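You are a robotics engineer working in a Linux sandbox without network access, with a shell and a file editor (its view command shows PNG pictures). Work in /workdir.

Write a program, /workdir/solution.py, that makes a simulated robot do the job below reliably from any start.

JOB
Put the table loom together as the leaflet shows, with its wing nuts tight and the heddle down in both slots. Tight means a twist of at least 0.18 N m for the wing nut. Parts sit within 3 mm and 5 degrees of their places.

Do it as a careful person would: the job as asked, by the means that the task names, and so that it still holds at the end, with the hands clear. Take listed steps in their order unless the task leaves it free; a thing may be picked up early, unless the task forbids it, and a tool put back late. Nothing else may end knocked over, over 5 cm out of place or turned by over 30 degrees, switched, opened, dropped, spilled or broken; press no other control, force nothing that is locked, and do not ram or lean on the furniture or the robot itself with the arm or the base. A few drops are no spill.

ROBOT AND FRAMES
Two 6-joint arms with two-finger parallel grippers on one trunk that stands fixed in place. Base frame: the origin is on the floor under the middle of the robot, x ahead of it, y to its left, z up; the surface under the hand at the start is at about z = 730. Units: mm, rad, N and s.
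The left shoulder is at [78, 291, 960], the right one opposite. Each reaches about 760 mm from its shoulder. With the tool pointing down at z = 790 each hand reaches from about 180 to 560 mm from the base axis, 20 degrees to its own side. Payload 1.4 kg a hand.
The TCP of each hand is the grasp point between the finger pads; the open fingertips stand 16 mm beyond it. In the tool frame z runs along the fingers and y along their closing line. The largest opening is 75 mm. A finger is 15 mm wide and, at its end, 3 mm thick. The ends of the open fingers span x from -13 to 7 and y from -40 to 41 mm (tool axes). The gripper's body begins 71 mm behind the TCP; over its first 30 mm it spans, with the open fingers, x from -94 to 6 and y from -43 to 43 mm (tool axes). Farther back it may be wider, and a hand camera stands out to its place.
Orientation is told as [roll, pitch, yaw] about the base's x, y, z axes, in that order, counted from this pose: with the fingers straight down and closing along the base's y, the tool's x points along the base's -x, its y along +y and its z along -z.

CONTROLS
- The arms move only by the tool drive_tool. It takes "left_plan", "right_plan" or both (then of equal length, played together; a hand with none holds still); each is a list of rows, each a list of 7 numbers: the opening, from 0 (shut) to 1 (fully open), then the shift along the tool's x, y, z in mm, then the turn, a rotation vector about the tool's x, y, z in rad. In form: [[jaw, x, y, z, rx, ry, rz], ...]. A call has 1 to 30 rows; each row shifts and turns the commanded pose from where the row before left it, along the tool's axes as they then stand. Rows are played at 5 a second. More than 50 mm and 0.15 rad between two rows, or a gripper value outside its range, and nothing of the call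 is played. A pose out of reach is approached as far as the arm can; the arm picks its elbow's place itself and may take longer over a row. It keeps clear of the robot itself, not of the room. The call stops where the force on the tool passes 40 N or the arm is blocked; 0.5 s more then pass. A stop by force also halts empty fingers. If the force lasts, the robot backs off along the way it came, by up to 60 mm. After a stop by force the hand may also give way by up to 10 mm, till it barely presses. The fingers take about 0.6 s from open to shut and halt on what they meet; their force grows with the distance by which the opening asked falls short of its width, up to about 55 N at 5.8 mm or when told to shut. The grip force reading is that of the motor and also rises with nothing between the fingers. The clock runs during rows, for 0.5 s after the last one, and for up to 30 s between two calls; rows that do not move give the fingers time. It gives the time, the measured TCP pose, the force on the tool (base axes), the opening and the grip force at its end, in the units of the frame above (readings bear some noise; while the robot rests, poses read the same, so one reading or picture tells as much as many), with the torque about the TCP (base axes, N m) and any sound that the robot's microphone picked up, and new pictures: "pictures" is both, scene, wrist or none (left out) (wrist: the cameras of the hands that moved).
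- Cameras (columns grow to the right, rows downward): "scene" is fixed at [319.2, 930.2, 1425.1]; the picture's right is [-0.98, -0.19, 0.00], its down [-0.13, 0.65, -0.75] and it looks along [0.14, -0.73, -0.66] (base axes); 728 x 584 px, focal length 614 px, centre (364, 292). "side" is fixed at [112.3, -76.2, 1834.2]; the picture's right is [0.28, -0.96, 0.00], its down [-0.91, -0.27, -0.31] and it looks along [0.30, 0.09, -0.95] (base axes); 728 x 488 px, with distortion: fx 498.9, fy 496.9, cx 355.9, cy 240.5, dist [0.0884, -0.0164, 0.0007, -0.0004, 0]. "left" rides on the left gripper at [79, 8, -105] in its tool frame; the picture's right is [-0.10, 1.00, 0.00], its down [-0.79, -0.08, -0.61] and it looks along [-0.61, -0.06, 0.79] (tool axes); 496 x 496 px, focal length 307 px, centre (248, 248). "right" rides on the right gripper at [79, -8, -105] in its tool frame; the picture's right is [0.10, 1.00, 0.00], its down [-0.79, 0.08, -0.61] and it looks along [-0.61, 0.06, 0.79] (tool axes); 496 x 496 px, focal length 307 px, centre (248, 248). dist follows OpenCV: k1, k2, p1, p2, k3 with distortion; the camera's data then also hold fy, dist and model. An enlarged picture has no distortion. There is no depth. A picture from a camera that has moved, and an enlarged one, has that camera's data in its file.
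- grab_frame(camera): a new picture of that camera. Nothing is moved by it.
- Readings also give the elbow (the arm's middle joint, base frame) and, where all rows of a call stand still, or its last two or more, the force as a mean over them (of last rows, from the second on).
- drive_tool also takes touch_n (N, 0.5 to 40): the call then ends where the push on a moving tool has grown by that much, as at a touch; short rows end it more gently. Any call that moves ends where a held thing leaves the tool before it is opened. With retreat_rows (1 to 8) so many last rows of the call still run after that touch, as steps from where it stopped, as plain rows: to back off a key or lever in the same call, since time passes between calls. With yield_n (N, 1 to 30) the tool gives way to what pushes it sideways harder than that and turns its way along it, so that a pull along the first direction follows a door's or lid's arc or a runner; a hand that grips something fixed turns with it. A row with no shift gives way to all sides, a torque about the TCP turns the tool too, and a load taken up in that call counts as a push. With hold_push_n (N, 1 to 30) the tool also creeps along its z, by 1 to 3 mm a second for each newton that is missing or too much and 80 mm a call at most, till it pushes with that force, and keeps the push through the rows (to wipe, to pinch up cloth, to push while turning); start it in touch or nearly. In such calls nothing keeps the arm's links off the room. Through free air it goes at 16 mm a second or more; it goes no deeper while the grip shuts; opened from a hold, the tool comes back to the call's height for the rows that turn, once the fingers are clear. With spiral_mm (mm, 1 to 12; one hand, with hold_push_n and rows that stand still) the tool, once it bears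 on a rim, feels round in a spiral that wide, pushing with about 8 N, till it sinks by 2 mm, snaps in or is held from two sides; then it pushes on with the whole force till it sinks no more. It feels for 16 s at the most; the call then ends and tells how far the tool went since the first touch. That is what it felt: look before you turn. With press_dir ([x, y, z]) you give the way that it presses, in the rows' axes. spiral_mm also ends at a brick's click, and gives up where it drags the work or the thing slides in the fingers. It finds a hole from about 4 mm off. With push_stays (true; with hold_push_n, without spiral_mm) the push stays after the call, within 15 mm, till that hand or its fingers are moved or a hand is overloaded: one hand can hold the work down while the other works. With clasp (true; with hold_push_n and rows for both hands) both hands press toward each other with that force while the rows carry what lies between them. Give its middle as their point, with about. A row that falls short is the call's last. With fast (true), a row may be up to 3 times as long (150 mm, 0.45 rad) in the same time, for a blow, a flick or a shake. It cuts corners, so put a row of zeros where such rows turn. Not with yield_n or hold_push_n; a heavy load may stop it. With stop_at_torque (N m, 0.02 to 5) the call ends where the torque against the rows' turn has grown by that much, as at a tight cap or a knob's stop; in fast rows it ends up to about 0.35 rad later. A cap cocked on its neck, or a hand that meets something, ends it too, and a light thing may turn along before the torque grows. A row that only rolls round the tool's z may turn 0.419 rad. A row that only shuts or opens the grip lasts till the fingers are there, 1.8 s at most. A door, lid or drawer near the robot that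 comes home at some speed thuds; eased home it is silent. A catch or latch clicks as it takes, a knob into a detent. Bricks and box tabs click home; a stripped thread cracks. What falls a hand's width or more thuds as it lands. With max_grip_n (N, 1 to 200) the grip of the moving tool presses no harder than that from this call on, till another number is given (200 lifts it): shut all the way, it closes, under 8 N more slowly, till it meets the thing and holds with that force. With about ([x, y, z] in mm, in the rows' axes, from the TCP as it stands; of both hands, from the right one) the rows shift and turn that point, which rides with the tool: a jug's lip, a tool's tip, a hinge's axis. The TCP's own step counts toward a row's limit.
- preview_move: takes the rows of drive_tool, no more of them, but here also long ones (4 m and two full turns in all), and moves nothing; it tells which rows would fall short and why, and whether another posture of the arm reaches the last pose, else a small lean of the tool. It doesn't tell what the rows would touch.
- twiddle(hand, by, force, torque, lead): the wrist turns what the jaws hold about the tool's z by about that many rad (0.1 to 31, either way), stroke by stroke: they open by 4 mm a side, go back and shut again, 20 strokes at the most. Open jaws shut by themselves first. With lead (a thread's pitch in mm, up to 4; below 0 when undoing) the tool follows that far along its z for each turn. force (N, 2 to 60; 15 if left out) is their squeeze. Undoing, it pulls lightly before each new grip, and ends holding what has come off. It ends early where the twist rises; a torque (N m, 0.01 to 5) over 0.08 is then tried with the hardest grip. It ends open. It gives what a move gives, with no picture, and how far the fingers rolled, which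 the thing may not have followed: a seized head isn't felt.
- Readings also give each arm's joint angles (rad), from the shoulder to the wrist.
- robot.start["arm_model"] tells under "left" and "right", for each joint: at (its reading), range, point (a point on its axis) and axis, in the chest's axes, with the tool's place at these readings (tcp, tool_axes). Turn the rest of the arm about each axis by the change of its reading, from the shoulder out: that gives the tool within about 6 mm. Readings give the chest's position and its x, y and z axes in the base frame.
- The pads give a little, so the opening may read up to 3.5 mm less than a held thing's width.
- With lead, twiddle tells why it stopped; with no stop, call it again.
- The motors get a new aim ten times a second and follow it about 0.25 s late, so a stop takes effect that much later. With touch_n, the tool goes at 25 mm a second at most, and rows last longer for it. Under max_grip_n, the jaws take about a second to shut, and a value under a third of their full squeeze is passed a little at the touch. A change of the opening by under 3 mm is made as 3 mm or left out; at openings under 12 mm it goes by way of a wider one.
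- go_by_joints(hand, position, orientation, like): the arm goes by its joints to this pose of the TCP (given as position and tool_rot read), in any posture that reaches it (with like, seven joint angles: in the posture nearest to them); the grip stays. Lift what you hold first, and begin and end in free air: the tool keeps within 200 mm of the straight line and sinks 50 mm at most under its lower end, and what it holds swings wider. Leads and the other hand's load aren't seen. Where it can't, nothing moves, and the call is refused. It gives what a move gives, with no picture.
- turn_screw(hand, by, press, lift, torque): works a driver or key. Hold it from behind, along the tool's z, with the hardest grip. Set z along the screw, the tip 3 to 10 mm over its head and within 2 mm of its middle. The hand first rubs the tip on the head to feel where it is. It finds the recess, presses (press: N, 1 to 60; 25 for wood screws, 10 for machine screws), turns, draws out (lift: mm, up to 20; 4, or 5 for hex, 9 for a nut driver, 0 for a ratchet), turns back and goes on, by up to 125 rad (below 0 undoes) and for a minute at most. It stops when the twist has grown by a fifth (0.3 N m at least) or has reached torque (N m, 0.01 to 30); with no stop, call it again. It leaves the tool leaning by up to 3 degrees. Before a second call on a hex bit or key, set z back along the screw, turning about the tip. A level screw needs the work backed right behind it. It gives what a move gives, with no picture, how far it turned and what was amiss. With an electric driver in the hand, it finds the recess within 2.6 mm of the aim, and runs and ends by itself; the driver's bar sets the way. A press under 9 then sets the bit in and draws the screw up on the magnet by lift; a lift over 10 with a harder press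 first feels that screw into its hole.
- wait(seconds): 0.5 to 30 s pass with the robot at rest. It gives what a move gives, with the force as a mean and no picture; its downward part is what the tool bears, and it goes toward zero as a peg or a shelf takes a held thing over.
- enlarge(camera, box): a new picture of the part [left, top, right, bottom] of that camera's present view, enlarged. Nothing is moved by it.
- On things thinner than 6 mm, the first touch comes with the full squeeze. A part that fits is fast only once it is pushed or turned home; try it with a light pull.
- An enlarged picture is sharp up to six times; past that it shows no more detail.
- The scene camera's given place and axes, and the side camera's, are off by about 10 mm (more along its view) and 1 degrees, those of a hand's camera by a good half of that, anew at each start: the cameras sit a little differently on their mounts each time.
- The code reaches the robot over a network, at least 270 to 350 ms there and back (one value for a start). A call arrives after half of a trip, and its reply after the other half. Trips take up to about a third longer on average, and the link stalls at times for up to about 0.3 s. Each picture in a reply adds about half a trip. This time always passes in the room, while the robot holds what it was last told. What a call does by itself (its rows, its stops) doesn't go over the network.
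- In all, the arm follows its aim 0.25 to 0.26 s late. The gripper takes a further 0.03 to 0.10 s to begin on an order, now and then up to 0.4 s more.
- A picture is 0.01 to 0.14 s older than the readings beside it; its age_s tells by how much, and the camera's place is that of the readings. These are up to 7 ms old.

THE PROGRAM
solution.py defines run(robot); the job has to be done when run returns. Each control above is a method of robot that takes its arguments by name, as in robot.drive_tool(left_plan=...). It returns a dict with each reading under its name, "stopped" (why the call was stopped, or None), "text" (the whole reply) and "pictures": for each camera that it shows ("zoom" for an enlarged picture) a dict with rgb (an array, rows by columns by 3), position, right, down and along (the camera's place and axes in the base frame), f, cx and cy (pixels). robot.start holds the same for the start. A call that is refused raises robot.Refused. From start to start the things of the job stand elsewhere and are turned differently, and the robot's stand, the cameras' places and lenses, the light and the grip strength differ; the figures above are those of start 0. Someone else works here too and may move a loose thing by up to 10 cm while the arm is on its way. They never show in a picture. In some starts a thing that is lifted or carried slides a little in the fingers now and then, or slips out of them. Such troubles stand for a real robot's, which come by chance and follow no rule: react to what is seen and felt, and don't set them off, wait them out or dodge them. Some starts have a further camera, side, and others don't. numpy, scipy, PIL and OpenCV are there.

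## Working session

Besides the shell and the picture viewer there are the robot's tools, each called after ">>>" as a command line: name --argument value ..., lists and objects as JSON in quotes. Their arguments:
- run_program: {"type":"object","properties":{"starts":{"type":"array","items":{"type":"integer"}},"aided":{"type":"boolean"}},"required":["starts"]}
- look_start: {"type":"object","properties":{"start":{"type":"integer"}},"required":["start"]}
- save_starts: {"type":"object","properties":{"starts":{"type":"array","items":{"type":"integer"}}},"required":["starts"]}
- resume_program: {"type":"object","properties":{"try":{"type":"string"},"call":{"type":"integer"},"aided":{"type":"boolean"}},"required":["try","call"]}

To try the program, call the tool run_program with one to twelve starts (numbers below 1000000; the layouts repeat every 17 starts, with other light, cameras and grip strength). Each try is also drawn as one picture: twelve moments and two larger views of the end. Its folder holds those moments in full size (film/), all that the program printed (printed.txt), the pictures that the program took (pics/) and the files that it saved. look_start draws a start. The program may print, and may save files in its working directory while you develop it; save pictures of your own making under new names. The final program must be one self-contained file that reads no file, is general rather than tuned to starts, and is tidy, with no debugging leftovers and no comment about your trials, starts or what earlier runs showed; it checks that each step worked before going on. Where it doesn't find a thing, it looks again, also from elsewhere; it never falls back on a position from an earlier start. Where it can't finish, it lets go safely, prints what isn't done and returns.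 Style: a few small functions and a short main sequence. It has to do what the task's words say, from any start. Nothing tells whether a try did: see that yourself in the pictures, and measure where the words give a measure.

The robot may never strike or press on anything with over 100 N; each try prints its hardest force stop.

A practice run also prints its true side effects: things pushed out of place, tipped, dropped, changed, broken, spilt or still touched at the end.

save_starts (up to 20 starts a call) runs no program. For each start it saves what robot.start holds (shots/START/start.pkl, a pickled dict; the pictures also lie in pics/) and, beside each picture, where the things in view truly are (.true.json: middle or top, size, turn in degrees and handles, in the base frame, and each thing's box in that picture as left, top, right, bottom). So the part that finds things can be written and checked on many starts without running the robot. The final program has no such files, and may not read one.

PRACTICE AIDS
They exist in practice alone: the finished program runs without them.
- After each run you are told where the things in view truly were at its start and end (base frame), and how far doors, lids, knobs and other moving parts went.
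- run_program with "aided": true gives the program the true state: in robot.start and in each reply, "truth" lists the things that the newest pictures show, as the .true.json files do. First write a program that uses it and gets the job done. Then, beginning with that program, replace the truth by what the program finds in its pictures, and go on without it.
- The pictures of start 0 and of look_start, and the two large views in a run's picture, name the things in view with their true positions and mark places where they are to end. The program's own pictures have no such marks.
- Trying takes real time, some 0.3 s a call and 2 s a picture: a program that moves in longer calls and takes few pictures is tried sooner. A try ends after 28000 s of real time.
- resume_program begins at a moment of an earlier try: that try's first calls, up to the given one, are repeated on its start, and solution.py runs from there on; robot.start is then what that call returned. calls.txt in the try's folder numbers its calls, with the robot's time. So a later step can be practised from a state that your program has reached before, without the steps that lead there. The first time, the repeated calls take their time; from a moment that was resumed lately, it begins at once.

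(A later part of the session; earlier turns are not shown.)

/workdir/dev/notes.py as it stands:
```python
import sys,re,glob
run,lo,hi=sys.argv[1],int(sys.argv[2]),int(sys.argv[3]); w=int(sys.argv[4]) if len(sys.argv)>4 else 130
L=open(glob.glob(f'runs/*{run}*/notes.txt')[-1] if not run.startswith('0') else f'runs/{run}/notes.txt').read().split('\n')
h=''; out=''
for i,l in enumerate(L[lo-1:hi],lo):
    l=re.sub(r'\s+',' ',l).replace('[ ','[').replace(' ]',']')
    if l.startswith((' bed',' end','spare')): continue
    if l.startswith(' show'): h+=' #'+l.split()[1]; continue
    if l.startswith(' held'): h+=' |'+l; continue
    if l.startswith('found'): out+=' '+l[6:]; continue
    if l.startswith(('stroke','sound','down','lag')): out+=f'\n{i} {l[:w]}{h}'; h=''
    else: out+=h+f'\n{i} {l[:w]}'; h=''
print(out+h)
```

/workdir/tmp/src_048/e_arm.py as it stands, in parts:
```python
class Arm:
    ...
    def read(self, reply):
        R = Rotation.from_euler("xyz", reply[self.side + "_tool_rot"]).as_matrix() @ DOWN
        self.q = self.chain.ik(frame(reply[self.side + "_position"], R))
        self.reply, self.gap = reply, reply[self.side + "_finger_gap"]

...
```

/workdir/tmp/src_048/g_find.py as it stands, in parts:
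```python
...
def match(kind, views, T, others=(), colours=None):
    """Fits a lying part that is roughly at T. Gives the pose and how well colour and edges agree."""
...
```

View /workdir/tmp/a.png

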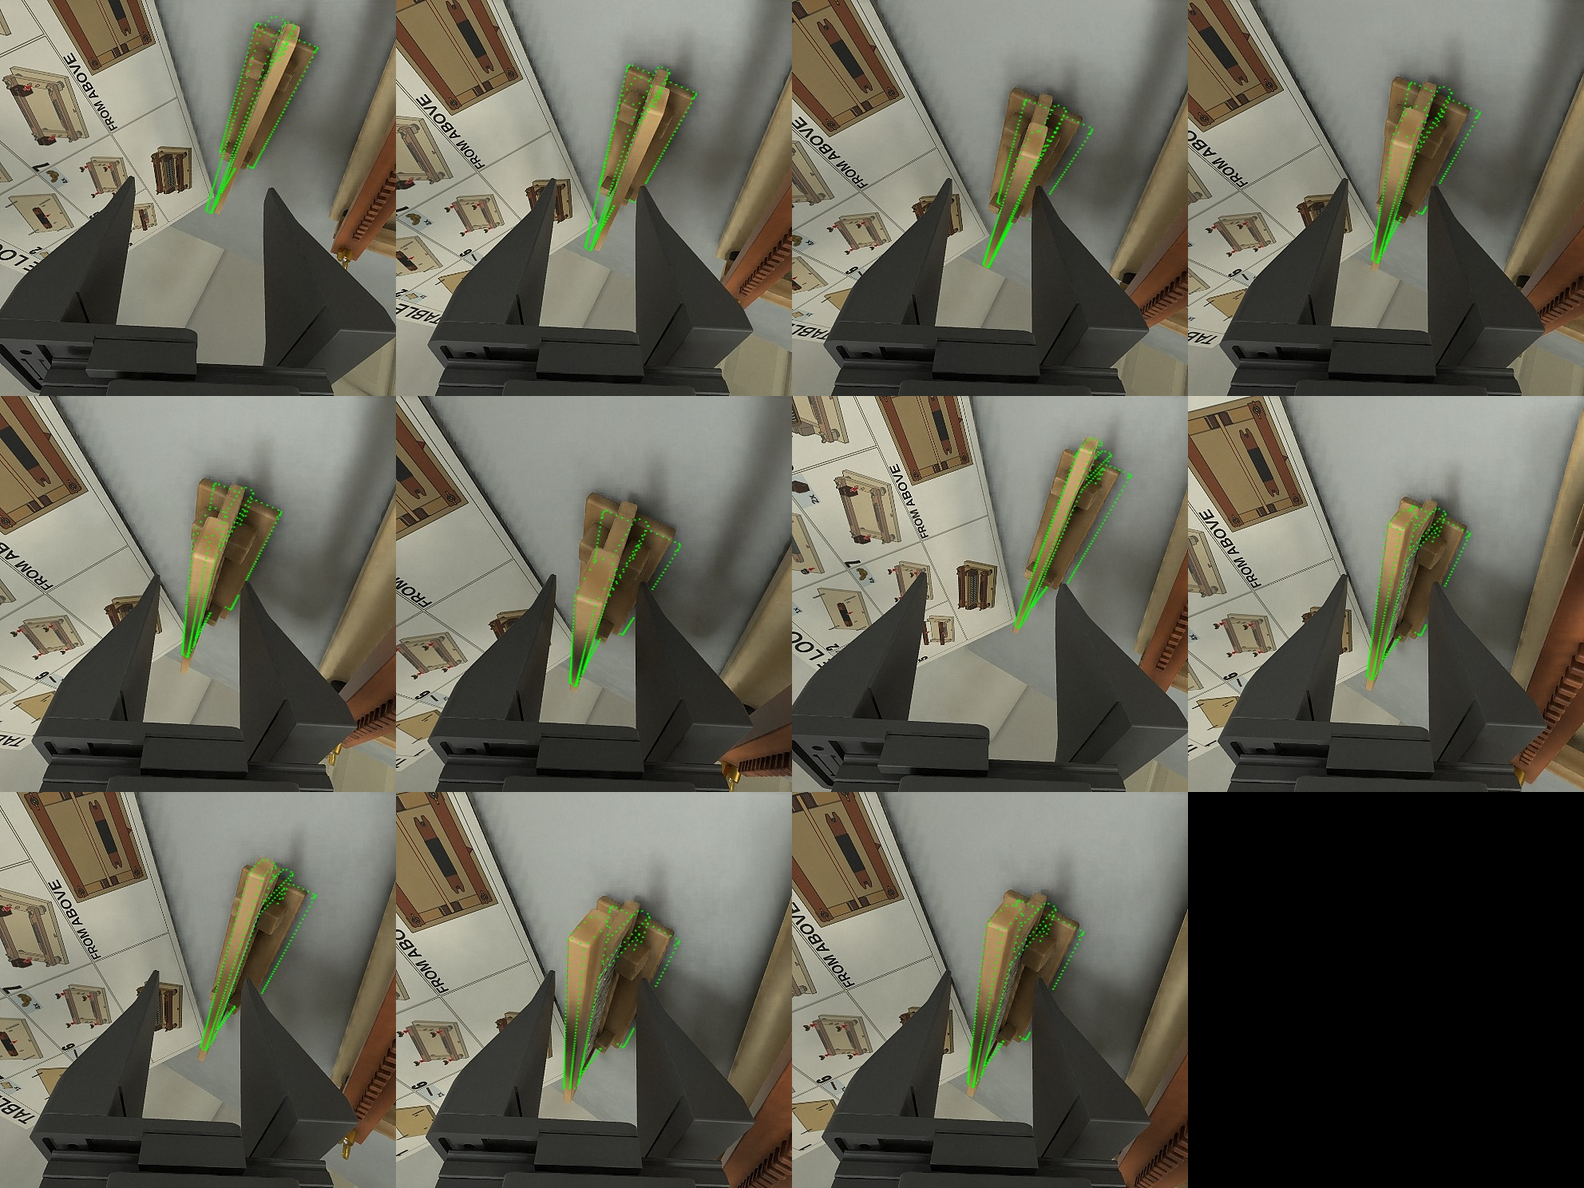

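```bash
cd /workdir; grep -a "TROUBLE" runs/048_start1808/notes.txt | grep -ao "heddle\[[^;]*"; python dev/notes.py 048_start1810 195 300 150 | grep -av "rival\|HALT\|home [123]" | cut -c1-230 | head -50; python dev/notes.py 048_start1816 215 410 130 | grep -av "rival\|HALT\|home [123]" | cut -c1-200 | head -70
```

```text
heddle[672, 26, 772] -110/0
heddle[667, 28, 772] -110/10
heddle[667, 29, 772] -111/10

195 stroke rail 0 [0.45 0.63 -12.69 -0.09 0.72 0.01] [-11.65 -13.73] F [0.2, 0.3, 0.4] err [0.2 0.8 -0.7 1.]
197 home 0 [0.66 -0.1 0.09 -0.43 -0.57 0.33] F [-1.0, 0.2, 1.8] True
199 misfit rail 0.73 [0.52 -0.07 0.01 -0.12 0.14 -0.12] ['rail[334, 173, 780] -83/0'] #41
201 PLAN rail left [466. 388.] [348. -37. 764.] 0.0 0.05 call 229 t 7862.89
202 inspect rail [-0.23 2.66 -2.23] [-0.23 2.66 -2.23] 0.19 0.82 0.82 #42
204 inspect rail [-0.03 0.02 -0.11] [-0.03 0.02 -0.11] 0.01 0.81 0.81 #43
206 hover [-0.31 -0.71 -0.31] [-0.53 -0.78 -0.28] F [-0.1, -0.5, 1.6]
207 inspect rail [0.53 -2.41 0.37] [0.53 -2.41 0.37] -0.18 0.72 0.72 #44
209 at grasp [1.19 -0.74 2.11] [0.02 0.94 1.3] F [0.6, 0.6, 2.1]
210 gripped 23.4 23.8
212 lifted 4.5
216 lag [1.39 1.13 -9.44] | held 0.25 [1.69 -0.88 -1.45 -0.18 -0.54 1.49] 4.5 #45
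220 stroke rail 0 [-1.98 -2.35 16.71 -1.33 0.26 -0.45] [17.08 16.35] F [1.9, -2.6, 16.7] err [1.3 -1. 23.7 5.] | held 0.28 [0.59 -0.91 -1.38 -0.19 -1. 1.47] 4.5 #46
224 stroke rail 1 [-0.98 -0.89 12.89 -1.35 -3.31 -0.22] [8.1 17.67] F [1.0, -0.3, 15.1] err [-0.2 -1. 19.9 5.] | held 0.41 [0.59 0.47 3.82 -0.01 -5.04 1.26] 4.5 #47
225 side pose right (np.float64(0.2388328750131496), array([274., -238., 1033.]), np.float64(152.8879849953143), array([-157., -303., 265.])) | held 0.27 [0.32 -0.9 -1.53 -0.19 -0.81 1.38] 4.5 #48
230  side 0.25 [-16.28 -0.01 -4.29 -0. -5.96 -0.] #49 | held 0.5 [1.49 -0.54 2.33 -0.2 -3.47 2.1] 4.5 #50
236  side 0.27 [0.45 -0. -2.69 -0.01 1.38 0.]
238 stroke rail 2 [-0.11 -0.8 8.22 -1.64 -1.55 -0.43] [5.97 10.47] F [1.6, -2.5, 13.7] err [1.4 -1.9 22.2 2.] #51 | held 0.38 [1.63 -1.66 -3.65 -0.44 -0.96 2.12] 4.5 #52
243  side 0.19 [-1.51 -0.01 -6.59 -0. -0.93 -0.]
245 stroke rail 3 [-0.89 -1.76 -13.7 -0.72 3.56 -0.12] [-8.56 -18.84] F [-0.3, -0.4, 1.6] err [1.8 -0.1 26.3 3.] #53
247 home 0 [-5.05 -3.64 27.05 -1.13 2.78 0.1] F [-0.7, 1.3, -0.5] True
258  side 0.22 [2.28 -0.01 -8.15 -0. -0.88 -0.]
260 stroke rail 4 [-1.75 -1.54 -15.73 -1.64 1.39 -0.25] [-13.72 -17.74] F [-2.8, -1.5, 3.7] err [2.3 -1.7 28.3 2.] #55
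262 home 0 [-5.05 -3.83 29.2 -1.63 1.73 -0.35] F [0.7, 0.8, 0.2] True
273  side 0.21 [1.86 -0. -8.23 -0. -1.11 0.]
275 stroke rail 5 [-1.62 -1.38 -16.76 -1.66 1.28 -0.04] [-14.91 -18.61] F [-1.7, -3.3, 3.0] err [2.1 -1.6 28.2 2.] #57
277 home 0 [-5.31 -4.01 29.1 -1.92 1.67 -0.] F [0.3, -1.0, 1.6] True
288  side 0.22 [1.96 -0. -7.61 -0. -1. -0.]
290 stroke rail 6 [-1.32 -1.77 -16.9 -1.72 1.21 -0.16] [-15.15 -18.64] F [-1.5, -1.9, 4.2] err [1.5 -1.2 27.1 2.] #59
292 home 0 [-4.78 -4.03 28.75 -1.85 1.7 -0.16] F [0.7, -1.4, 0.7] True

215 side pose right (np.float64(0.4942516694101039), array([390., -280., 1033.]), np.float64(187.4024328253332), array([-102., -325.,  | held 0.75 [0.11 0.58 0.92 -0.16 -0.05 0.16] 23.0 #50
220  side 0.67 [0.49 -0. -2.07 -0. -0.43 -0.01] #51 | held 0.72 [0.1 0.53 0.86 -0.01 -0.03 0.15] 23.0 #52
226  side 0.68 [0.63 0.01 -2.25 -0. -0.47 -0.]
228 stroke rail 2 [-1.18 0.68 0.4 0.17 0.03 0.] [0.45 0.35] F [2.6, -3.0, 4.7] err [0.4 -0.2 -0.6 0.] #53 | held 0.72 [0.09 0.54 0.88 -0.04 0.01 0.15] 23.0 #54
233  side 0.69 [0.69 0.02 -2.21 0. -0.46 0.]
235 stroke rail 3 [0.18 -0.32 -6.35 0.09 0.1 -0.22] [-6.21 -6.48] F [0.5, -0.7, 0.3] err [0.3 0.2 -0.3 0.] #55
236 home 0 [-0.58 -1.79 0.1 0.36 -0.48 -0.31] F [6.3, -5.9, 4.6] False
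238 misfit rail 0.66 [0.13 -0.22 0.07 0.41 -0.06 -0.23] ['rail[470, -80, 819] -90/0'] #56
240 PLAN beam left [499. 456.] [374. 28. 782.] 0.0 0.04 call 256 t 7869.91
241 inspect beam [-1.69 2.6 0.63] [-1.69 2.6 0.63] 0.41 0.84 0.84 #57
243 inspect beam [0.06 -0.24 -0.4] [0.06 -0.24 -0.4] 0.02 0.84 0.84 #58
245 hover [-1.94 0.55 -1.43] [-1.99 0.81 -1.02] F [-0.4, 0.4, 1.8]
246 inspect beam [-0.04 0.18 0.01] [-0.04 0.18 0.01] -0.03 0.75 0.75 #59
248 at grasp [-0.63 0.51 -0.45] [-2.02 1.23 -1.2] F [-0.6, -0.2, 2.8]
249 gripped 25.3 26.0
250 lifted 25.3
254 lag [-1.5 -0.32 -1.01] | held 0.78 [0.74 0.47 1.62 0.08 1.86 0.2] 25.3 #60
258 stroke beam 0 [1.08 -0.36 -9.06 0.92 -0.97 -0.1] [-10.81 -7.32] F [0.1, 0.9, 0.6] err [0.9 0.5 -0.6 3.] | held 0.71 [0.33 0.55 0.93 0.04 1.09 0.13] 25.3 #61
259 home 0 [1.41 0.63 1.13 0.79 0.05 -0.15] F [-1.7, 1.1, 3.5] False
261 misfit beam 0.77 [1.89 -0.02 -0.76 0.02 0.36 0.] ['beam[385, 25, 793] 90/0'] #62
263 PLAN beam left [547. 248.] [547. 25. 782.] 0.9 1.39 call 280 t 7917.56
264 inspect beam [3.29 2.63 -1.42] [3.29 2.63 -1.42] 0.4 0.88 0.88 #63
266 inspect beam [-1.78 -0.1 0.21] [-1.78 -0.1 0.21] 0.03 0.81 0.81 #64
268 hover [-4.2 1.07 -0.85] [-2.4 1.19 -1.04] F [-0.1, -0.1, 0.6]
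269 inspect beam [0.43 -0.42 -0.61] [0.43 -0.42 -0.61] -0.11 0.81 0.81 #65
271 at grasp [1.75 -0.86 -1.63] [-1.04 0.66 -2.23] F [-1.8, -0.5, 3.4]
272 gripped 25.3 26.0
273 lifted 25.3
277 lag [0.84 -0.73 6.5] | held 0.76 [-0.49 0.47 2.3 0.09 0.29 0.64] 25.3 #66
281 stroke beam 0 [-0.34 0.88 -1.14 -0.84 0.66 0.15] [0.05 -2.34] F [8.6, -1.4, 5.9] err [0.8 2. -1.6 0.] | held 0.75 [-0.41 0.5 2.65 0.09 0.75 0.5] 25.3 #67
285 stroke beam 1 [-0.5 -0.18 -0.38 -0.42 0.55 -0.06] [0.6 -1.36] F [8.5, -2.1, 5.1] err [0.6 1.9 -0.9 0.] | held 0.76 [-0.43 0.49 2.61 0.01 0.84 0.5] 25.3 #68
286 side pose right (np.float64(0.48386397303537027), array([339., -40., 1033.]), np.float64(176.27157749219919), array([115., -321.,  | held 0.76 [-0.45 0.48 2.6 -0.07 0.91 0.51] 25.3 #69
291  side 0.64 [-1.21 0. -0.03 -0. -0.51 0.01] #70 | held 0.74 [-0.48 0.46 2.54 -0.08 1.62 0.37] 25.3 #71
297  side 0.63 [-0.75 -0.01 -0.89 0. -0.7 0.01]
299 stroke beam 2 [-0.77 1.72 -2.72 -0.32 0.67 0.18] [-1.5 -3.93] F [5.9, -0.2, 4.0] err [-0.6 2.8 -2.2 1.] #72 | held 0.74 [-0.61 0.46 2.34 -0.05 1.42 0.33] 25.3 #73
304  side 0.63 [-0.9 -0. -0.93 -0. -0.48 0.01]
306 stroke beam 3 [2.66 -1.97 -0.98 -0.65 -0.14 -0.44] [-1.24 -0.72] F [6.9, -1.3, 4.8] err [-0.4 2.2 -1.5 0.] #74 | held 0.73 [-0.62 0.47 2.39 -0.02 1.42 0.28] 25.3 #75
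311  side 0.63 [-0.92 0. -0.78 -0. -0.44 0.01]
313 stroke beam 4 [2.69 -2.01 -0.87 -0.64 -0.14 -0.52] [-1.13 -0.62] F [3.6, -1.2, 4.3] err [-0.3 2.1 -1.4 0.] #76 | held 0.75 [-0.48 0.45 2.45 -0.13 1.6 0.35] 25.3 #77
318  side 0.62 [-0.54 -0. -1.07 -0. -0.72 0.01]
320 stroke beam 5 [-1.26 1.01 -1.27 -0.3 -0.12 -0.52] [-1.48 -1.05] F [0.4, -0.7, 2.2] err [-0.3 3.1 -1.8 0.] #78 | held 0.75 [-0.58 0.47 2.49 -0.07 1.52 0.25] 25.3 #79
325  side 0.64 [-1.44 -0. -0.14 -0. -0.51 0.01]
327 stroke beam 6 [-1.74 -0.24 -1.15 -1.02 -0.02 0.87] [-1.18 -1.13] F [9.8, -1.2, 5.2] err [-0.7 2. -1.7 1.] #80 | held 0.76 [-0.56 0.48 2.45 -0.15 1.57 0.29] 25.3 #81
332  side 0.61 [-0.6 -0.01 -1.6 -0. -0.73 0.01]
334 stroke beam 7 [0.09 2.85 -4.11 0.08 -0.22 0.01] [-4.5 -3.72] F [0.9, 0.3, 1.5] err [-1. 2.8 -1.6 0.] #82 | held 0.76 [-0.57 0.47 2.53 -0.11 1.56 0.26] 25.3 #83
339  side 0.64 [-1.2 0.01 0.2 -0. -0.45 0.01]
341 stroke beam 8 [-1.15 -2.99 -0.65 -0.58 -0.04 0.51] [-0.72 -0.58] F [0.3, 0.9, 1.5] err [-0.2 2.1 -1.2 0.] #84 | held 0.76 [-0.38 0.46 2.51 -0.12 1.76 0.27] 25.3 #85
346  side 0.64 [-0.68 -0. -0.68 0. -0.77 0.01]
348 stroke beam 9 [-0.6 1.54 -1.96 -0.34 0.28 -0.01] [-1.46 -2.46] F [3.4, 0.2, 2.7] err [-0.5 2.6 -1.5 0.] #86 | held 0.74 [-0.61 0.46 2.39 -0.17 1.51 0.27] 25.3 #87
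353  side 0.65 [-1.07 0. -0.47 -0. -0.42 0.01]
355 stroke beam 10 [0.94 1.22 -1.22 -0.12 -0.19 -0.57] [-1.56 -0.87] F [6.2, -1.0, 3.2] err [-0.1 2.2 -1.7 0.] #88 | held 0.73 [-0.62 0.45 2.41 -0.11 1.48 0.25] 25.3 #89
360  side 0.63 [-0.79 -0. -1.02 0. -0.57 0.01]
362 stroke beam 11 [0.2 -3.18 -1. -0.63 -0.21 -0.34] [-1.38 -0.61] F [1.6, 0.2, 3.3] err [-0.8 2. -1.5 0.] #90 | held 0.76 [-0.54 0.45 2.53 -0.12 1.71 0.2] 25.3 #91
367  side 0.62 [-0.48 -0. -1.38 0. -0.75 0.01]
369 stroke beam 12 [0.24 1.59 -2.06 -0.67 0.25 -0.03] [-1.62 -2.51] F [5.9, -1.8, 3.3] err [-0.7 2.7 -1.6 0.] #92 | held 0.75 [-0.62 0.46 2.46 -0.16 1.58 0.21] 25.3 #93
374  side 0.63 [-1.08 -0. -0.83 -0. -0.57 0.01]
376 stroke beam 13 [-0.72 -1.11 -1.15 -0.43 -0.13 0.62] [-1.38 -0.91] F [1.3, -0.1, 1.5] err [-0.7 2. -1.6 0.] #94 | held 0.76 [-0.58 0.46 2.49 -0.11 1.72 0.17] 25.3 #95
381  side 0.64 [-1.63 0. 0.26 -0. -0.55 0.01]
383 stroke beam 14 [-0.64 -0.65 -1.25 -0.57 0.04 0.8] [-1.17 -1.34] F [6.8, 0.1, 4.2] err [-0.6 1.5 -0.8 0.] #96 | held 0.76 [-0.51 0.45 2.51 -0.19 1.85 0.22] 25.3 #97
388  side 0.6 [-0.31 -0.01 -1.82 0. -1.02 0.01]
390 stroke beam 15 [0.03 2.51 -5.15 -0.22 0.25 -0.59] [-4.71 -5.59] F [-4.2, 1.1, 0.8] err [-0.9 3.6 -2.7 1.] #98 | held 0.75 [-0.65 0.46 2.44 -0.12 1.61 0.15] 25.3 #99
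395  side 0.64 [-0.95 -0. -0.89 0. -0.59 0.01]
397 stroke beam 16 [0.58 -2.97 -1.1 -0.87 -0.17 0.07] [-1.41 -0.79] F [6.2, -0.8, 2.7] err [-0.5 2.2 -1.6 0.] #100 | held 0.73 [-0.61 0.44 2.39 -0.16 1.58 0.2] 25.3 #101
402  side 0.65 [-0.98 -0. -0.72 -0. -0.43 0.01]
404 stroke beam 17 [1.87 0.83 -0.82 -0.52 0.02 -0.91] [-0.79 -0.85] F [6.7, -0.9, 2.2] err [-0.1 1.9 -1.3 0.] #102
405 TROUBLE the beam does not go on call 349 bed[470, 25, 770] -90/0; riser[556, -80, 757] -141/0; riser[385, 130, 757] -144/0; riser[
407 down [-0.93 0.26 -0.99 -0.19 -0.11 0.05] F [-2.6, -0.9, 6.1] | held 0.78 [-0.51 0.52 2.13 -0.18 1.64 0.17] 25.3
408 inspect beam [-0.3 0.92 -0.52] [-0.3 0.92 -0.52] 0.16 0.85 0.85 #103
410 TRUE ['beam[549, 245, 741] -6/0']
```

```bash
cd /workdir; python dev/notes.py 048_start1815 700 850 130 | grep -av "rival\|HALT\|home [123]\|inspect" | cut -c1-180 | head -50; python dev/notes.py 048_start1803 205 250 130 | grep -av "rival\|HALT\|home [123]" | cut -c1-180; python dev/notes.py 048_start1804 262 300 130 | grep -av "rival\|HALT\|home [123]" | cut -c1-180
```

```text
700 nut 0.55 0.71 -74.44 []
701  turn 0.0 [1.75 1. 6.31] T -0.09 47.8 t 9049.55 call 720 #159
704 nut 0.41 0.61 -75.07 []
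706  turn 1.0 [0. 0. 0.] T -0.07 19.0 t 9054.68 call 723 #160
709 nut 0.4 0.66 -74.76 []
710  step 0.15 0.46 31.3 [-0.25 1.36 -2.04] [3.5, 0.9, 1.2]
711  turn 1.0 [-0.25 1.36 -2.04] T 0.46 31.3 t 9063.92 call 729 #161
714 nut 0.43 0.59 -75.08 []
715 PLAN nut right [448. -92.] [372. 212. 804.] 0.9 1.78 call 732 t 9068.31
721 hover [0.34 0.55 1.74] [-0.01 -0.6 -0.18] F [-1.2, -0.8, 1.9]
722 hidden nut
723 at grasp [1.68 0.69 -1.33] [1.43 0.65 -1.43] F [-1.4, -1.4, 3.2]
724 gripped 13.4 14.66
725 lifted 13.4
729 lag [0.67 -0.43 -4.61] | held 0.4 [0.16 0.25 3.39 -0.43 0.14 6.08] 13.4 #164
733 stroke nut 0 [1.49 -0.32 -1.05 -0.68 0.35 -0.6] [-1.05 -1.05] F [0.4, 0.9, 7.0] err [-6.3 2.3 -1.1 6.] | held 0.37 [0.42 0.21 2.47 0.13 1.09 6.31] 12.4 #165
737 stroke nut 1 [1.8 1.08 -1.05 -0.31 -0.46 -0.42] [-1.05 -1.05] F [2.4, 4.2, 6.4] err [-6. 2.2 -1. 7.] | held 0.36 [0.31 0.33 2.29 0.18 1.37 6.66] 12.4 #166
741 stroke nut 2 [2.63 0.07 -1.55 -0.22 -1.38 0.76] [-1.55 -1.55] F [-0.2, -1.0, 4.9] err [-7.2 2.4 -1.5 7.] | held 0.37 [0.02 0.18 3.48 -0.25 0.48 6.09] 12.4 #167
745 stroke nut 3 [0.27 -0.59 -0.98 -0.55 0.7 -0.56] [-0.98 -0.98] F [0.9, 1.9, 5.2] err [-6.1 2.1 -1. 6.] | held 0.35 [0.42 0.27 2.3 0.27 1.64 6.13] 12.4 #168
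749 stroke nut 4 [1.56 0.28 -1.45 -0.06 -1.55 -0.17] [-1.45 -1.45] F [0.1, 0.3, 5.0] err [-6.3 2.8 -1.5 7.] | held 0.35 [0.29 0.22 3.07 0.03 0.63 6.07] 12.4 #169
753 stroke nut 5 [0.6 -0.04 -1.02 -0.63 0.23 0.01] [-1.02 -1.02] F [1.5, 1.3, 5.6] err [-5.6 2.7 -1. 7.] | held 0.34 [0.34 0.24 2.26 0.3 1.87 5.98] 12.4 #170
757 stroke nut 6 [2.92 0.66 -1.5 0.17 -2.04 -0.16] [-1.5 -1.5] F [-0.1, -0.3, 4.5] err [-6.6 3. -1.5 7.] | held 0.35 [0.05 0.29 3.4 0.06 0.59 6.25] 12.4 #171
761 stroke nut 7 [0.87 0.24 -1.54 -0.33 -0.84 0.43] [-1.54 -1.54] F [2.7, 3.2, 4.8] err [-6.8 2.5 -1.5 7.] | held 0.35 [0.34 0.22 3.11 0.18 0.53 6.32] 12.4 #172
765 stroke nut 8 [0.65 -0.02 -1.27 -0.5 0.16 0.41] [-1.27 -1.27] F [1.0, 3.3, 5.8] err [-5.6 2.8 -1.3 7.] | held 0.34 [0.51 0.16 2.53 0.24 1.52 6.24] 12.4 #173
769 stroke nut 9 [2.3 0.54 -1.67 -0.03 -0.93 -0.63] [-1.67 -1.67] F [-0.1, 0.8, 6.7] err [-7.2 2.9 -1.7 7.] | held 0.34 [0. 0.23 3.37 0.21 1.16 6.36] 12.4 #174
773 stroke nut 10 [-1.5 0.52 -1.14 -0.67 0.54 -0.06] [-1.14 -1.14] F [0.4, -0.2, 4.9] err [-6. 2.4 -1.1 7.] | held 0.34 [0.46 0.31 2.21 0.31 1.98 6.3] 12.4 #175
777 stroke nut 11 [4.4 0.47 -1.31 0.28 -1.92 -0.69] [-1.31 -1.31] F [0.2, 1.2, 4.5] err [-6.9 2.8 -1.3 7.] | held 0.34 [0.14 0.26 3.18 0.08 0.69 6.6] 12.2 #176
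781 stroke nut 12 [2.07 -0.24 -1.46 -0.24 -0.58 0.02] [-1.46 -1.46] F [0.6, 1.2, 6.8] err [-6.7 2.5 -1.5 7.] | held 0.35 [0.17 0.26 3.22 0.12 0.77 6.63] 12.2 #177
785 stroke nut 13 [0.09 0.01 -1.46 -0.47 -0.56 0.43] [-1.46 -1.46] F [-0.5, -0.1, 4.8] err [-6. 2.4 -1.5 7.] | held 0.35 [0.45 0.24 2.86 0.21 0.84 6.7] 12.2 #178
789 stroke nut 14 [1.07 -1.03 -0.41 -0.27 -2.55 -0.81] [-0.41 -0.41] F [0.6, 2.8, 5.5] err [-4.2 1.7 -0.4 7.] | held 0.36 [2.31 0.01 0.74 0.92 -0.99 7.81] 12.2 #179
793 stroke nut 15 [2.62 0.65 -1.29 -0.54 1.5 0.84] [-1.29 -1.29] F [1.8, 2.8, 5.9] err [-5.9 2. -1.3 6.] | held 0.33 [0.86 0.41 2.3 0.41 0.98 6.87] 12.2 #180
797 stroke nut 16 [1.14 1.9 -1.89 0.04 -0.71 -0.12] [-1.89 -1.89] F [1.1, 3.2, 6.1] err [-6.7 2.2 -1.9 7.] | held 0.34 [0.31 0.34 3.32 0.26 0.37 6.99] 12.2 #181
801 stroke nut 17 [3.93 -0.64 -1.21 -0.38 -0.21 -0.67] [-1.21 -1.21] F [1.0, 3.6, 4.8] err [-6.3 2.6 -1.2 7.] | held 0.34 [0.23 0.38 3.04 0.34 0.78 6.9] 12.2 #182
802 TROUBLE the nut does not go on call 802 bed[453, 104, 770] -92/0; riser[365, 2, 757] 76/0; riser[535, -4, 757] -67/0; riser[372, 2
804 down [0.06 0.83 -1.23 -0.04 0.11 -0.15] F [-1.9, -0.6, 5.1] | held 0.37 [3.57 -0.15 0.53 0.52 -0.61 10.15] 12.1
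808 TRUE ['nut[448, -94, 739] 116/0'] heddle [693. 69. 738.] 0.6 block [495. -258. 730.] 0.57 block [508. -144. 730.] 0.44 nut [454. -94. 730.] 0.36
818 PLAN nut right [454. -94.] [374. 213. 804.] 0.9 1.53 call 846 t 9333.69
824 hover [-0.32 0.91 0.95] [0.35 -1.24 -0.54] F [0.4, -0.7, 0.8]
827 at grasp [2.21 -2.07 -1.44] [1.42 -1.92 -2.65] F [-1.0, -1.0, 3.7]
831 at grasp [0.31 -1.22 -1.57] [0.42 -1.49 -3.52] F [-0.1, 0.6, 3.2]
832 gripped 12.9 14.66
833 lifted 12.9
837 lag [-0.44 0.92 1.03] | held 0.61 [1.36 0.5 0.76 0.17 0.09 -0.27] 12.9 #188
841 stroke nut 0 [4.42 3.45 0.53 0.38 -1.21 -0.37] [0.53 0.53] F [3.3, 6.0, 5.7] err [-2.3 1.4 0.5 1.] | held 0.59 [1.65 0.54 0.32 -0.01 0.03 -0.04] 12.9 #189
845 stroke nut 1 [1.31 1.22 -0.23 0.31 -2.77 -0.01] [-0.23 -0.23] F [1.0, 2.5, 4.9] err [-2.4 1.5 -0.2 2.] | held 0.59 [1.21 0.63 1.46 -0.05 -1.44 0.45] 12.9 #190
849 stroke nut 2 [-6.9 -2.65 -1.56 -1.17 1.41 0.39] [-1.56 -1.56] F [-0.9, -1.2, 4.5] err [-1.6 1.5 -0.6 2.] | held 0.6 [1.74 0.37 0.31 0.19 0.08 -0.35] 12.9 #191 | held 0.6 [1.36 

206 misfit rail 0.75 [0.13 0.02 0. 0.06 0.37 0.04] ['rail[238, 96, 780] 165/0'] #46
208 PLAN beam left [356. 268.] [370. 148. 782.] 0.0 0.01 call 244 t 7796.06
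209 inspect beam [-1.24 1.19 -2.26] [-1.24 1.19 -2.26] 0.1 0.88 0.88 #47
211 inspect beam [-0.34 -0.37 -0.41] [-0.34 -0.37 -0.41] 0.06 0.86 0.86 #48
213 hover [1.9 -0.56 2.43] [2.23 -0.15 2.84] F [0.9, 0.1, 0.8]
214 inspect beam [0.2 -1.33 0.03] [0.2 -1.33 0.03] -0.14 0.79 0.79 #49
216 at grasp [0.09 -0.88 -0.75] [1.4 0.25 1.22] F [1.2, -0.4, 1.6]
217 gripped 25.3 26.0
219 lifted 0.0
220 TROUBLE the beam is not in the hand call 253 bed[339, 69, 770] -15/0; riser[215, 15, 757] -62/0; riser[261, 179, 757] 80/0; riser[ block [323. -257. 730.] 0.59 heddle [567. 156
231 PLAN beam left [390. 323.] [325. -13. 782.] 0.0 0.18 call 290 t 7872.87
232 inspect beam [3.81 -5.56 -2.47] [3.81 -5.56 -2.47] 0.17 0.89 0.89 #50
234 inspect beam [0.11 -0.43 -0.21] [0.11 -0.43 -0.21] 0.04 0.86 0.86 #51
236 hover [1.45 1.42 0.4] [1.33 1.87 0.6] F [-0.7, 1.4, 1.0]
237 inspect beam [-0.3 1.29 0.06] [-0.3 1.29 0.06] 0.23 0.78 0.78 #52
239 at grasp [0.03 0.29 -0.57] [1.28 0.58 -0.4] F [-0.4, -1.2, 3.3]
240 gripped 25.3 26.0
241 lifted 25.3
245 lag [1.59 0.11 -0.64] | held 0.67 [-0.83 -0.18 1.2 -0.06 0.25 0.24] 25.3 #53
249 stroke beam 0 [-0.34 0.67 -12.29 0.02 0.28 -0.23] [-11.78 -12.8] F [1.1, -1.0, 2.1] err [0.7 0.8 1.2 1.] | held 0.71 [-0.4 -0.18 0.71 -0.06 0.58 0.23] 25.3 #54
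250 home 0 [0.08 -0.04 9.23 -0.26 0.26 -0.21] F [1.9, -2.2, 9.8] False

263 misfit rail 0.53 [0.31 -0.16 5.2 -0.18 -1.47 0.02] ['rail[446, 162, 789] 169/4'] #50
265 PLAN rail left [307. 500.] [242. 200. 764.] 0.45 1.24 call 311 t 8015.47
266 inspect rail [-2.03 -0.06 -0.26] [-2.03 -0.06 -0.26] 0.43 0.81 0.81 #51
268 inspect rail [0.1 -0.39 -0.34] [0.1 -0.39 -0.34] -0.02 0.81 0.81 #52
270 hover [0.53 -1.02 0.14] [0.44 -0.61 0.53] F [0.4, 0.0, 1.0]
271 inspect rail [0.78 -1.43 -0.59] [0.78 -1.43 -0.59] -0.26 0.79 0.79 #53
273 at grasp [1.43 0.73 -0.37] [0.71 1.56 0.8] F [0.3, 1.2, 0.8]
274 gripped 23.3 23.8
276 lifted 0.0
277 TROUBLE the rail is not in the hand call 320 bed[343, 182, 770] -11/0; riser[463, 245, 757] -43/0; riser[223, 119, 757] 66/0; rise rail [310. 499. 730.] 0.57 heddle [537. 144. 
291 PLAN rail left [310. 499.] [239. 199. 764.] 1.05 2.47 call 357 t 8098.47
292 inspect rail [-2.09 -1.77 0.09] [-2.09 -1.77 0.09] -0.19 0.83 0.83 #54
294 inspect rail [0.38 -0.49 -0.11] [0.38 -0.49 -0.11] 0.03 0.82 0.82 #55
296 hover [-1.65 -1.05 0.67] [-2.01 -0.55 0.83] F [0.1, 1.6, 1.2]
297 inspect rail [0.19 -0.43 0.06] [0.19 -0.43 0.06] -0.02 0.77 0.77 #56
299 at grasp [2.01 1.69 -0.25] [0.3 1.79 0.82] F [-2.1, -0.7, 1.3]
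300 gripped 23.3 23.8
```

```bash
cd /workdir; python - <<'E'
import re,glob,collections
import numpy as np
C=collections.defaultdict(list); H=[]
for d in sorted(glob.glob('runs/04[68]_start*')):
    L=open(d+'/notes.txt').read().split('\n'); last=None
    for i,l in enumerate(L):
        m=re.match(r'stroke (\w+) (\d+) ',l)
        if m and m[1]!='heddle': last=(m[1],int(m[2])+1)
        elif m: last=('heddle',(last[1] if last and last[0]=='heddle' else 0)+1)
        if l.startswith(('PLAN','TIGHTEN','END','TROUBLE')) and last: C[last[0]].append(last[1]); last=None
        if l.startswith('nut '): h=float(l.split()[2])
        if l.startswith('TIGHTEN'): first=True
        if l.startswith(' turn') and first and (float(l.split()[1])>=1): H.append(h); first=False
for k,v in C.items(): print(k,len(v),sorted(v)[::-1][:25])
print(np.sort(H))
E
```

```text
shuttle 22 [2, 1, 1, 1, 1, 1, 1, 1, 1, 1, 1, 1, 1, 1, 1, 1, 1, 1, 1, 1, 1, 1]
riser 88 [15, 5, 5, 3, 3, 3, 3, 3, 3, 3, 3, 3, 3, 3, 3, 3, 3, 3, 2, 2, 2, 2, 2, 2, 2]
rail 45 [18, 4, 2, 2, 2, 2, 2, 2, 2, 2, 2, 2, 2, 1, 1, 1, 1, 1, 1, 1, 1, 1, 1, 1, 1]
beam 45 [18, 4, 4, 4, 3, 3, 3, 3, 3, 3, 3, 3, 3, 3, 2, 2, 2, 2, 2, 2, 2, 2, 2, 2, 1]
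nut 89 [18, 17, 9, 7, 7, 7, 5, 5, 5, 4, 4, 4, 4, 3, 3, 3, 3, 3, 3, 3, 2, 2, 2, 2, 2]
block 44 [3, 3, 2, 2, 2, 2, 2, 2, 2, 2, 2, 2, 2, 2, 2, 1, 1, 1, 1, 1, 1, 1, 1, 1, 1]
heddle 22 [7, 6, 5, 5, 5, 5, 5, 5, 5, 4, 4, 4, 4, 4, 4, 4, 4, 4, 3, 3, 3, 3]
[-1.13 -1.07 -1.   -1.   -0.97 -0.96 -0.83 -0.8  -0.78 -0.76 -0.75 -0.75
 -0.74 -0.72 -0.72 -0.7  -0.68 -0.66 -0.66 -0.63 -0.62 -0.61 -0.58 -0.58
 -0.55 -0.48 -0.4  -0.4  -0.38 -0.35 -0.27 -0.25 -0.24 -0.21 -0.14 -0.12
 -0.12 -0.12 -0.1  -0.08 -0.08 -0.07 -0.02 -0.01 -0.01  0.    0.    0.01
  0.03  0.03  0.05  0.07  0.08  0.09  0.09  0.1   0.14  0.14  0.14  0.14
  0.15  0.16  0.16  0.24  0.27  0.37  0.37  0.4   0.4   0.41  0.44  0.45
  0.49  0.49  0.5   0.5   0.54  0.61  0.62  0.69  0.75  0.9   0.91  0.97
  1.1   1.18  1.26  1.27  1.35  1.4   1.66  1.88  1.96]
```

```bash
cd /workdir; wc -l src/*.py; cat src/a_base.py src/a_debug.py src/m_main.py
```

```text
   88 src/a_base.py
   13 src/a_debug.py
  100 src/b_shape.py
   67 src/b_tparts.py
  184 src/c_vision.py
   63 src/d_chain.py
  123 src/e_arm.py
   63 src/f_calib.py
  116 src/g_find.py
  291 src/h_bench.py
  173 src/i_plan.py
  370 src/j_work.py
  112 src/k_nuts.py
  110 src/l_far.py
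   78 src/m_main.py
 1951 total
"""Puts the table loom together.

Both hand cameras find the parts by colour and measure them by fitting their outlines.
Views of the bed calibrate the arms. Each part is then picked, lined up by sight, put
in its place and checked. Units: mm, rad, N. A pose is a 4 x 4 matrix in the base frame.
"""
from contextlib import suppress
from functools import cache
from itertools import islice, product

import cv2
import numpy as np
from scipy.optimize import least_squares, linear_sum_assignment
from scipy.spatial import ConvexHull
from scipy.spatial.distance import cdist
from scipy.spatial.transform import Rotation

TABLE = 730.0
PI = np.pi
DOWN = np.diag([-1.0, 1.0, -1.0])


class Trouble(Exception):
    """A step did not work out."""


# ---------------------------------------------------------------- poses

def rot(v):
    return cv2.Rodrigues(np.asarray(v, float))[0]


def rotvec(T):
    return Rotation.from_matrix(T[:3, :3]).as_rotvec()


def frame(p=(0, 0, 0), R=np.eye(3)):
    T = np.eye(4)
    T[:3, :3], T[:3, 3] = R, p
    return T


def shift(x=0.0, y=0.0, z=0.0, yaw=0.0):
    return frame((x, y, z), rot((0, 0, yaw)))


def inv(T):
    return frame(-T[:3, :3].T @ T[:3, 3], T[:3, :3].T)


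def apply(T, p):
    return np.asarray(p, float) @ T[:3, :3].T + T[:3, 3]


def twist(d):
    return frame(d[:3], rot(d[3:]))


def untwist(T):
    return np.r_[T[:3, 3], rotvec(T)]


def wrap(angle, period=2 * PI):
    return (angle + period / 2) % period - period / 2


def yaw_of(T):
    return np.arctan2(T[1, 0], T[0, 0])


def norm(v):
    return np.linalg.norm(v, axis=-1)


def tool_pose(p, yaw, tilt=0.0):
    """Fingers down, the camera looking toward yaw; tilt swings the fingers that way too."""
    return frame(p, rot((0, 0, yaw)) @ rot((0, -tilt, 0)) @ DOWN)


def camera_pose(picture):
    axes = np.array([picture["right"], picture["down"], picture["along"]]).T
    return frame(picture["position"], Rotation.from_matrix(axes).as_matrix())


def between(A, B, t):
    return frame(A[:3, 3] + t * (B[:3, 3] - A[:3, 3]), A[:3, :3] @ rot(t * rotvec(inv(A) @ B)))


import pickle, time  #dbg
np.set_printoptions(precision=2, suppress=True, linewidth=200)  #dbg
NOTES = []; QS = []  #dbg
def note(*a):  #dbg
    NOTES.append(' '.join(str(np.round(x, 2)) if isinstance(x, (float, np.floating)) else str(x) for x in a))  #dbg
    open('notes.txt', 'a').write(NOTES[-1] + '\n')  #dbg
DEG = np.array([1, 1, 1, 57.3, 57.3, 57.3]); SHOWN = [0]; SNAPS = [0]; GRASP = [np.eye(4)]  #dbg
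def show(view, items, others=(), scale=1):  #dbg
    img = view.rgb.copy()  #dbg
    for k, (shape, T) in enumerate(items):  #dbg
        i, w = outline(view, shape, T, [*(o for o in others if o[0] is not shape), *hand_of(view, shape)])  #dbg
        for u in view.project(apply(T, shape.points[i])): cv2.circle(img, tuple(np.rint(u * 8).astype(int)), 4, [(0, 255, 0), (255, 0, 255), (0, 255, 255)][k % 3], -1, cv2.LINE_AA, 3)  #dbg
    SHOWN[0] += 1; cv2.imwrite(f'show_{SHOWN[0]:03d}.jpg', img[..., ::-1], [1, 93]); note('  show', SHOWN[0])  #dbg
# ---------------------------------------------------------------- the job

def open_seats(bench, kind):
    return [s for s in SEATS[kind][0] if all(norm((s - p.seat)[:2, 3]) > 5 for p in bench.seated(kind))]


def install(bench, kind):
    """Brings one more part of a kind to its seat, or else nearer to it."""
    parts, seats = bench.loose(kind), open_seats(bench, kind)
    if not parts:
        raise Trouble(f"a {kind} is not found")
    plans = [[None if part.fallen else direct_plan(bench, part, part.pose, seat) for seat in seats] for part in parts]
    costs = np.array([[plan.cost if plan else 7 + norm((part.pose - bench.bed.pose @ seat)[:2, 3]) / 500
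                       for seat, plan in zip(seats, row)] for part, row in zip(parts, plans)])
    i, j = min(zip(*linear_sum_assignment(costs)), key=lambda ij: costs[ij])
    if plans[i][j]:
        fit_in(bench, plans[i][j])
    else:
        relay(bench, parts[i], seats[j])


def assemble(bench):
    """Takes the leaflet's steps that are still open, in their order."""
    bring_bed(bench)
    clear_around(bench)
    for kind in SEATS:
        while True:
            slack_nuts = [nut for nut in bench.seated("nut") if not nut.tight and nut.tightenings < 3]
            if slack_nuts:
                tighten(bench, slack_nuts[0])
            elif open_seats(bench, kind):
                install(bench, kind)
            else:
                break
            save(bench, f"bench{bench.arms[0].robot.n}.pkl")  #dbg


def release(bench):
    """Frees the hand after a mishap: what it still holds goes back to where it lay, or onto bare table."""
    arm, plan = bench.busy, bench.carried
    if arm is None:
        return
    bench.mishaps.append((arm, arm.pose()))
    if plan and plan.part.seat is None and arm.gap > 1.5:
        spots = free_spots(bench, plan.part) if abs(plan.source[2, 3] - TABLE) > 15 or plan.part.kind == "heddle" else []
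        with suppress(Trouble):
            put_down(bench, next(drop_spots(bench, plan, spots, arm), plan.source))
    with suppress(Trouble):
        if bench.carried:
            let_go(bench, arm, arm.gap + 15)


def report(bench):
    missing = [f"{len(open_seats(bench, kind))} x {kind}" for kind in SEATS if open_seats(bench, kind)]
    missing += ["tightening a nut" for nut in bench.seated("nut") if not nut.tight]
    print("Not done: " + ", ".join(missing) if missing else "The loom is put together.")


def run(robot):
    robot = Logged(robot)  #dbg
    bench = Bench(robot)
    progress = []
    while len(progress) < 7 or max(progress[-7:]) > max(progress[:-7], default=0):  # seven fruitless attempts end it
        try:
            bench.explore(len(progress))
            save(bench, f"bench{bench.arms[0].robot.n}.pkl")  #dbg
            assemble(bench)
            break
        except Trouble as trouble:
            note("TROUBLE", trouble, "call", robot.n, robot.all())  #dbg
            print(f"Looking again: {trouble}.")
            release(bench)
            progress.append(sum(1 + part.tight for part in bench.seated()))
    for arm in bench.arms:
        with suppress(Trouble):
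            bench.park(arm)
    report(bench)
    robot.grab_frame(camera="scene"); note("END", robot.all())  #dbg
```

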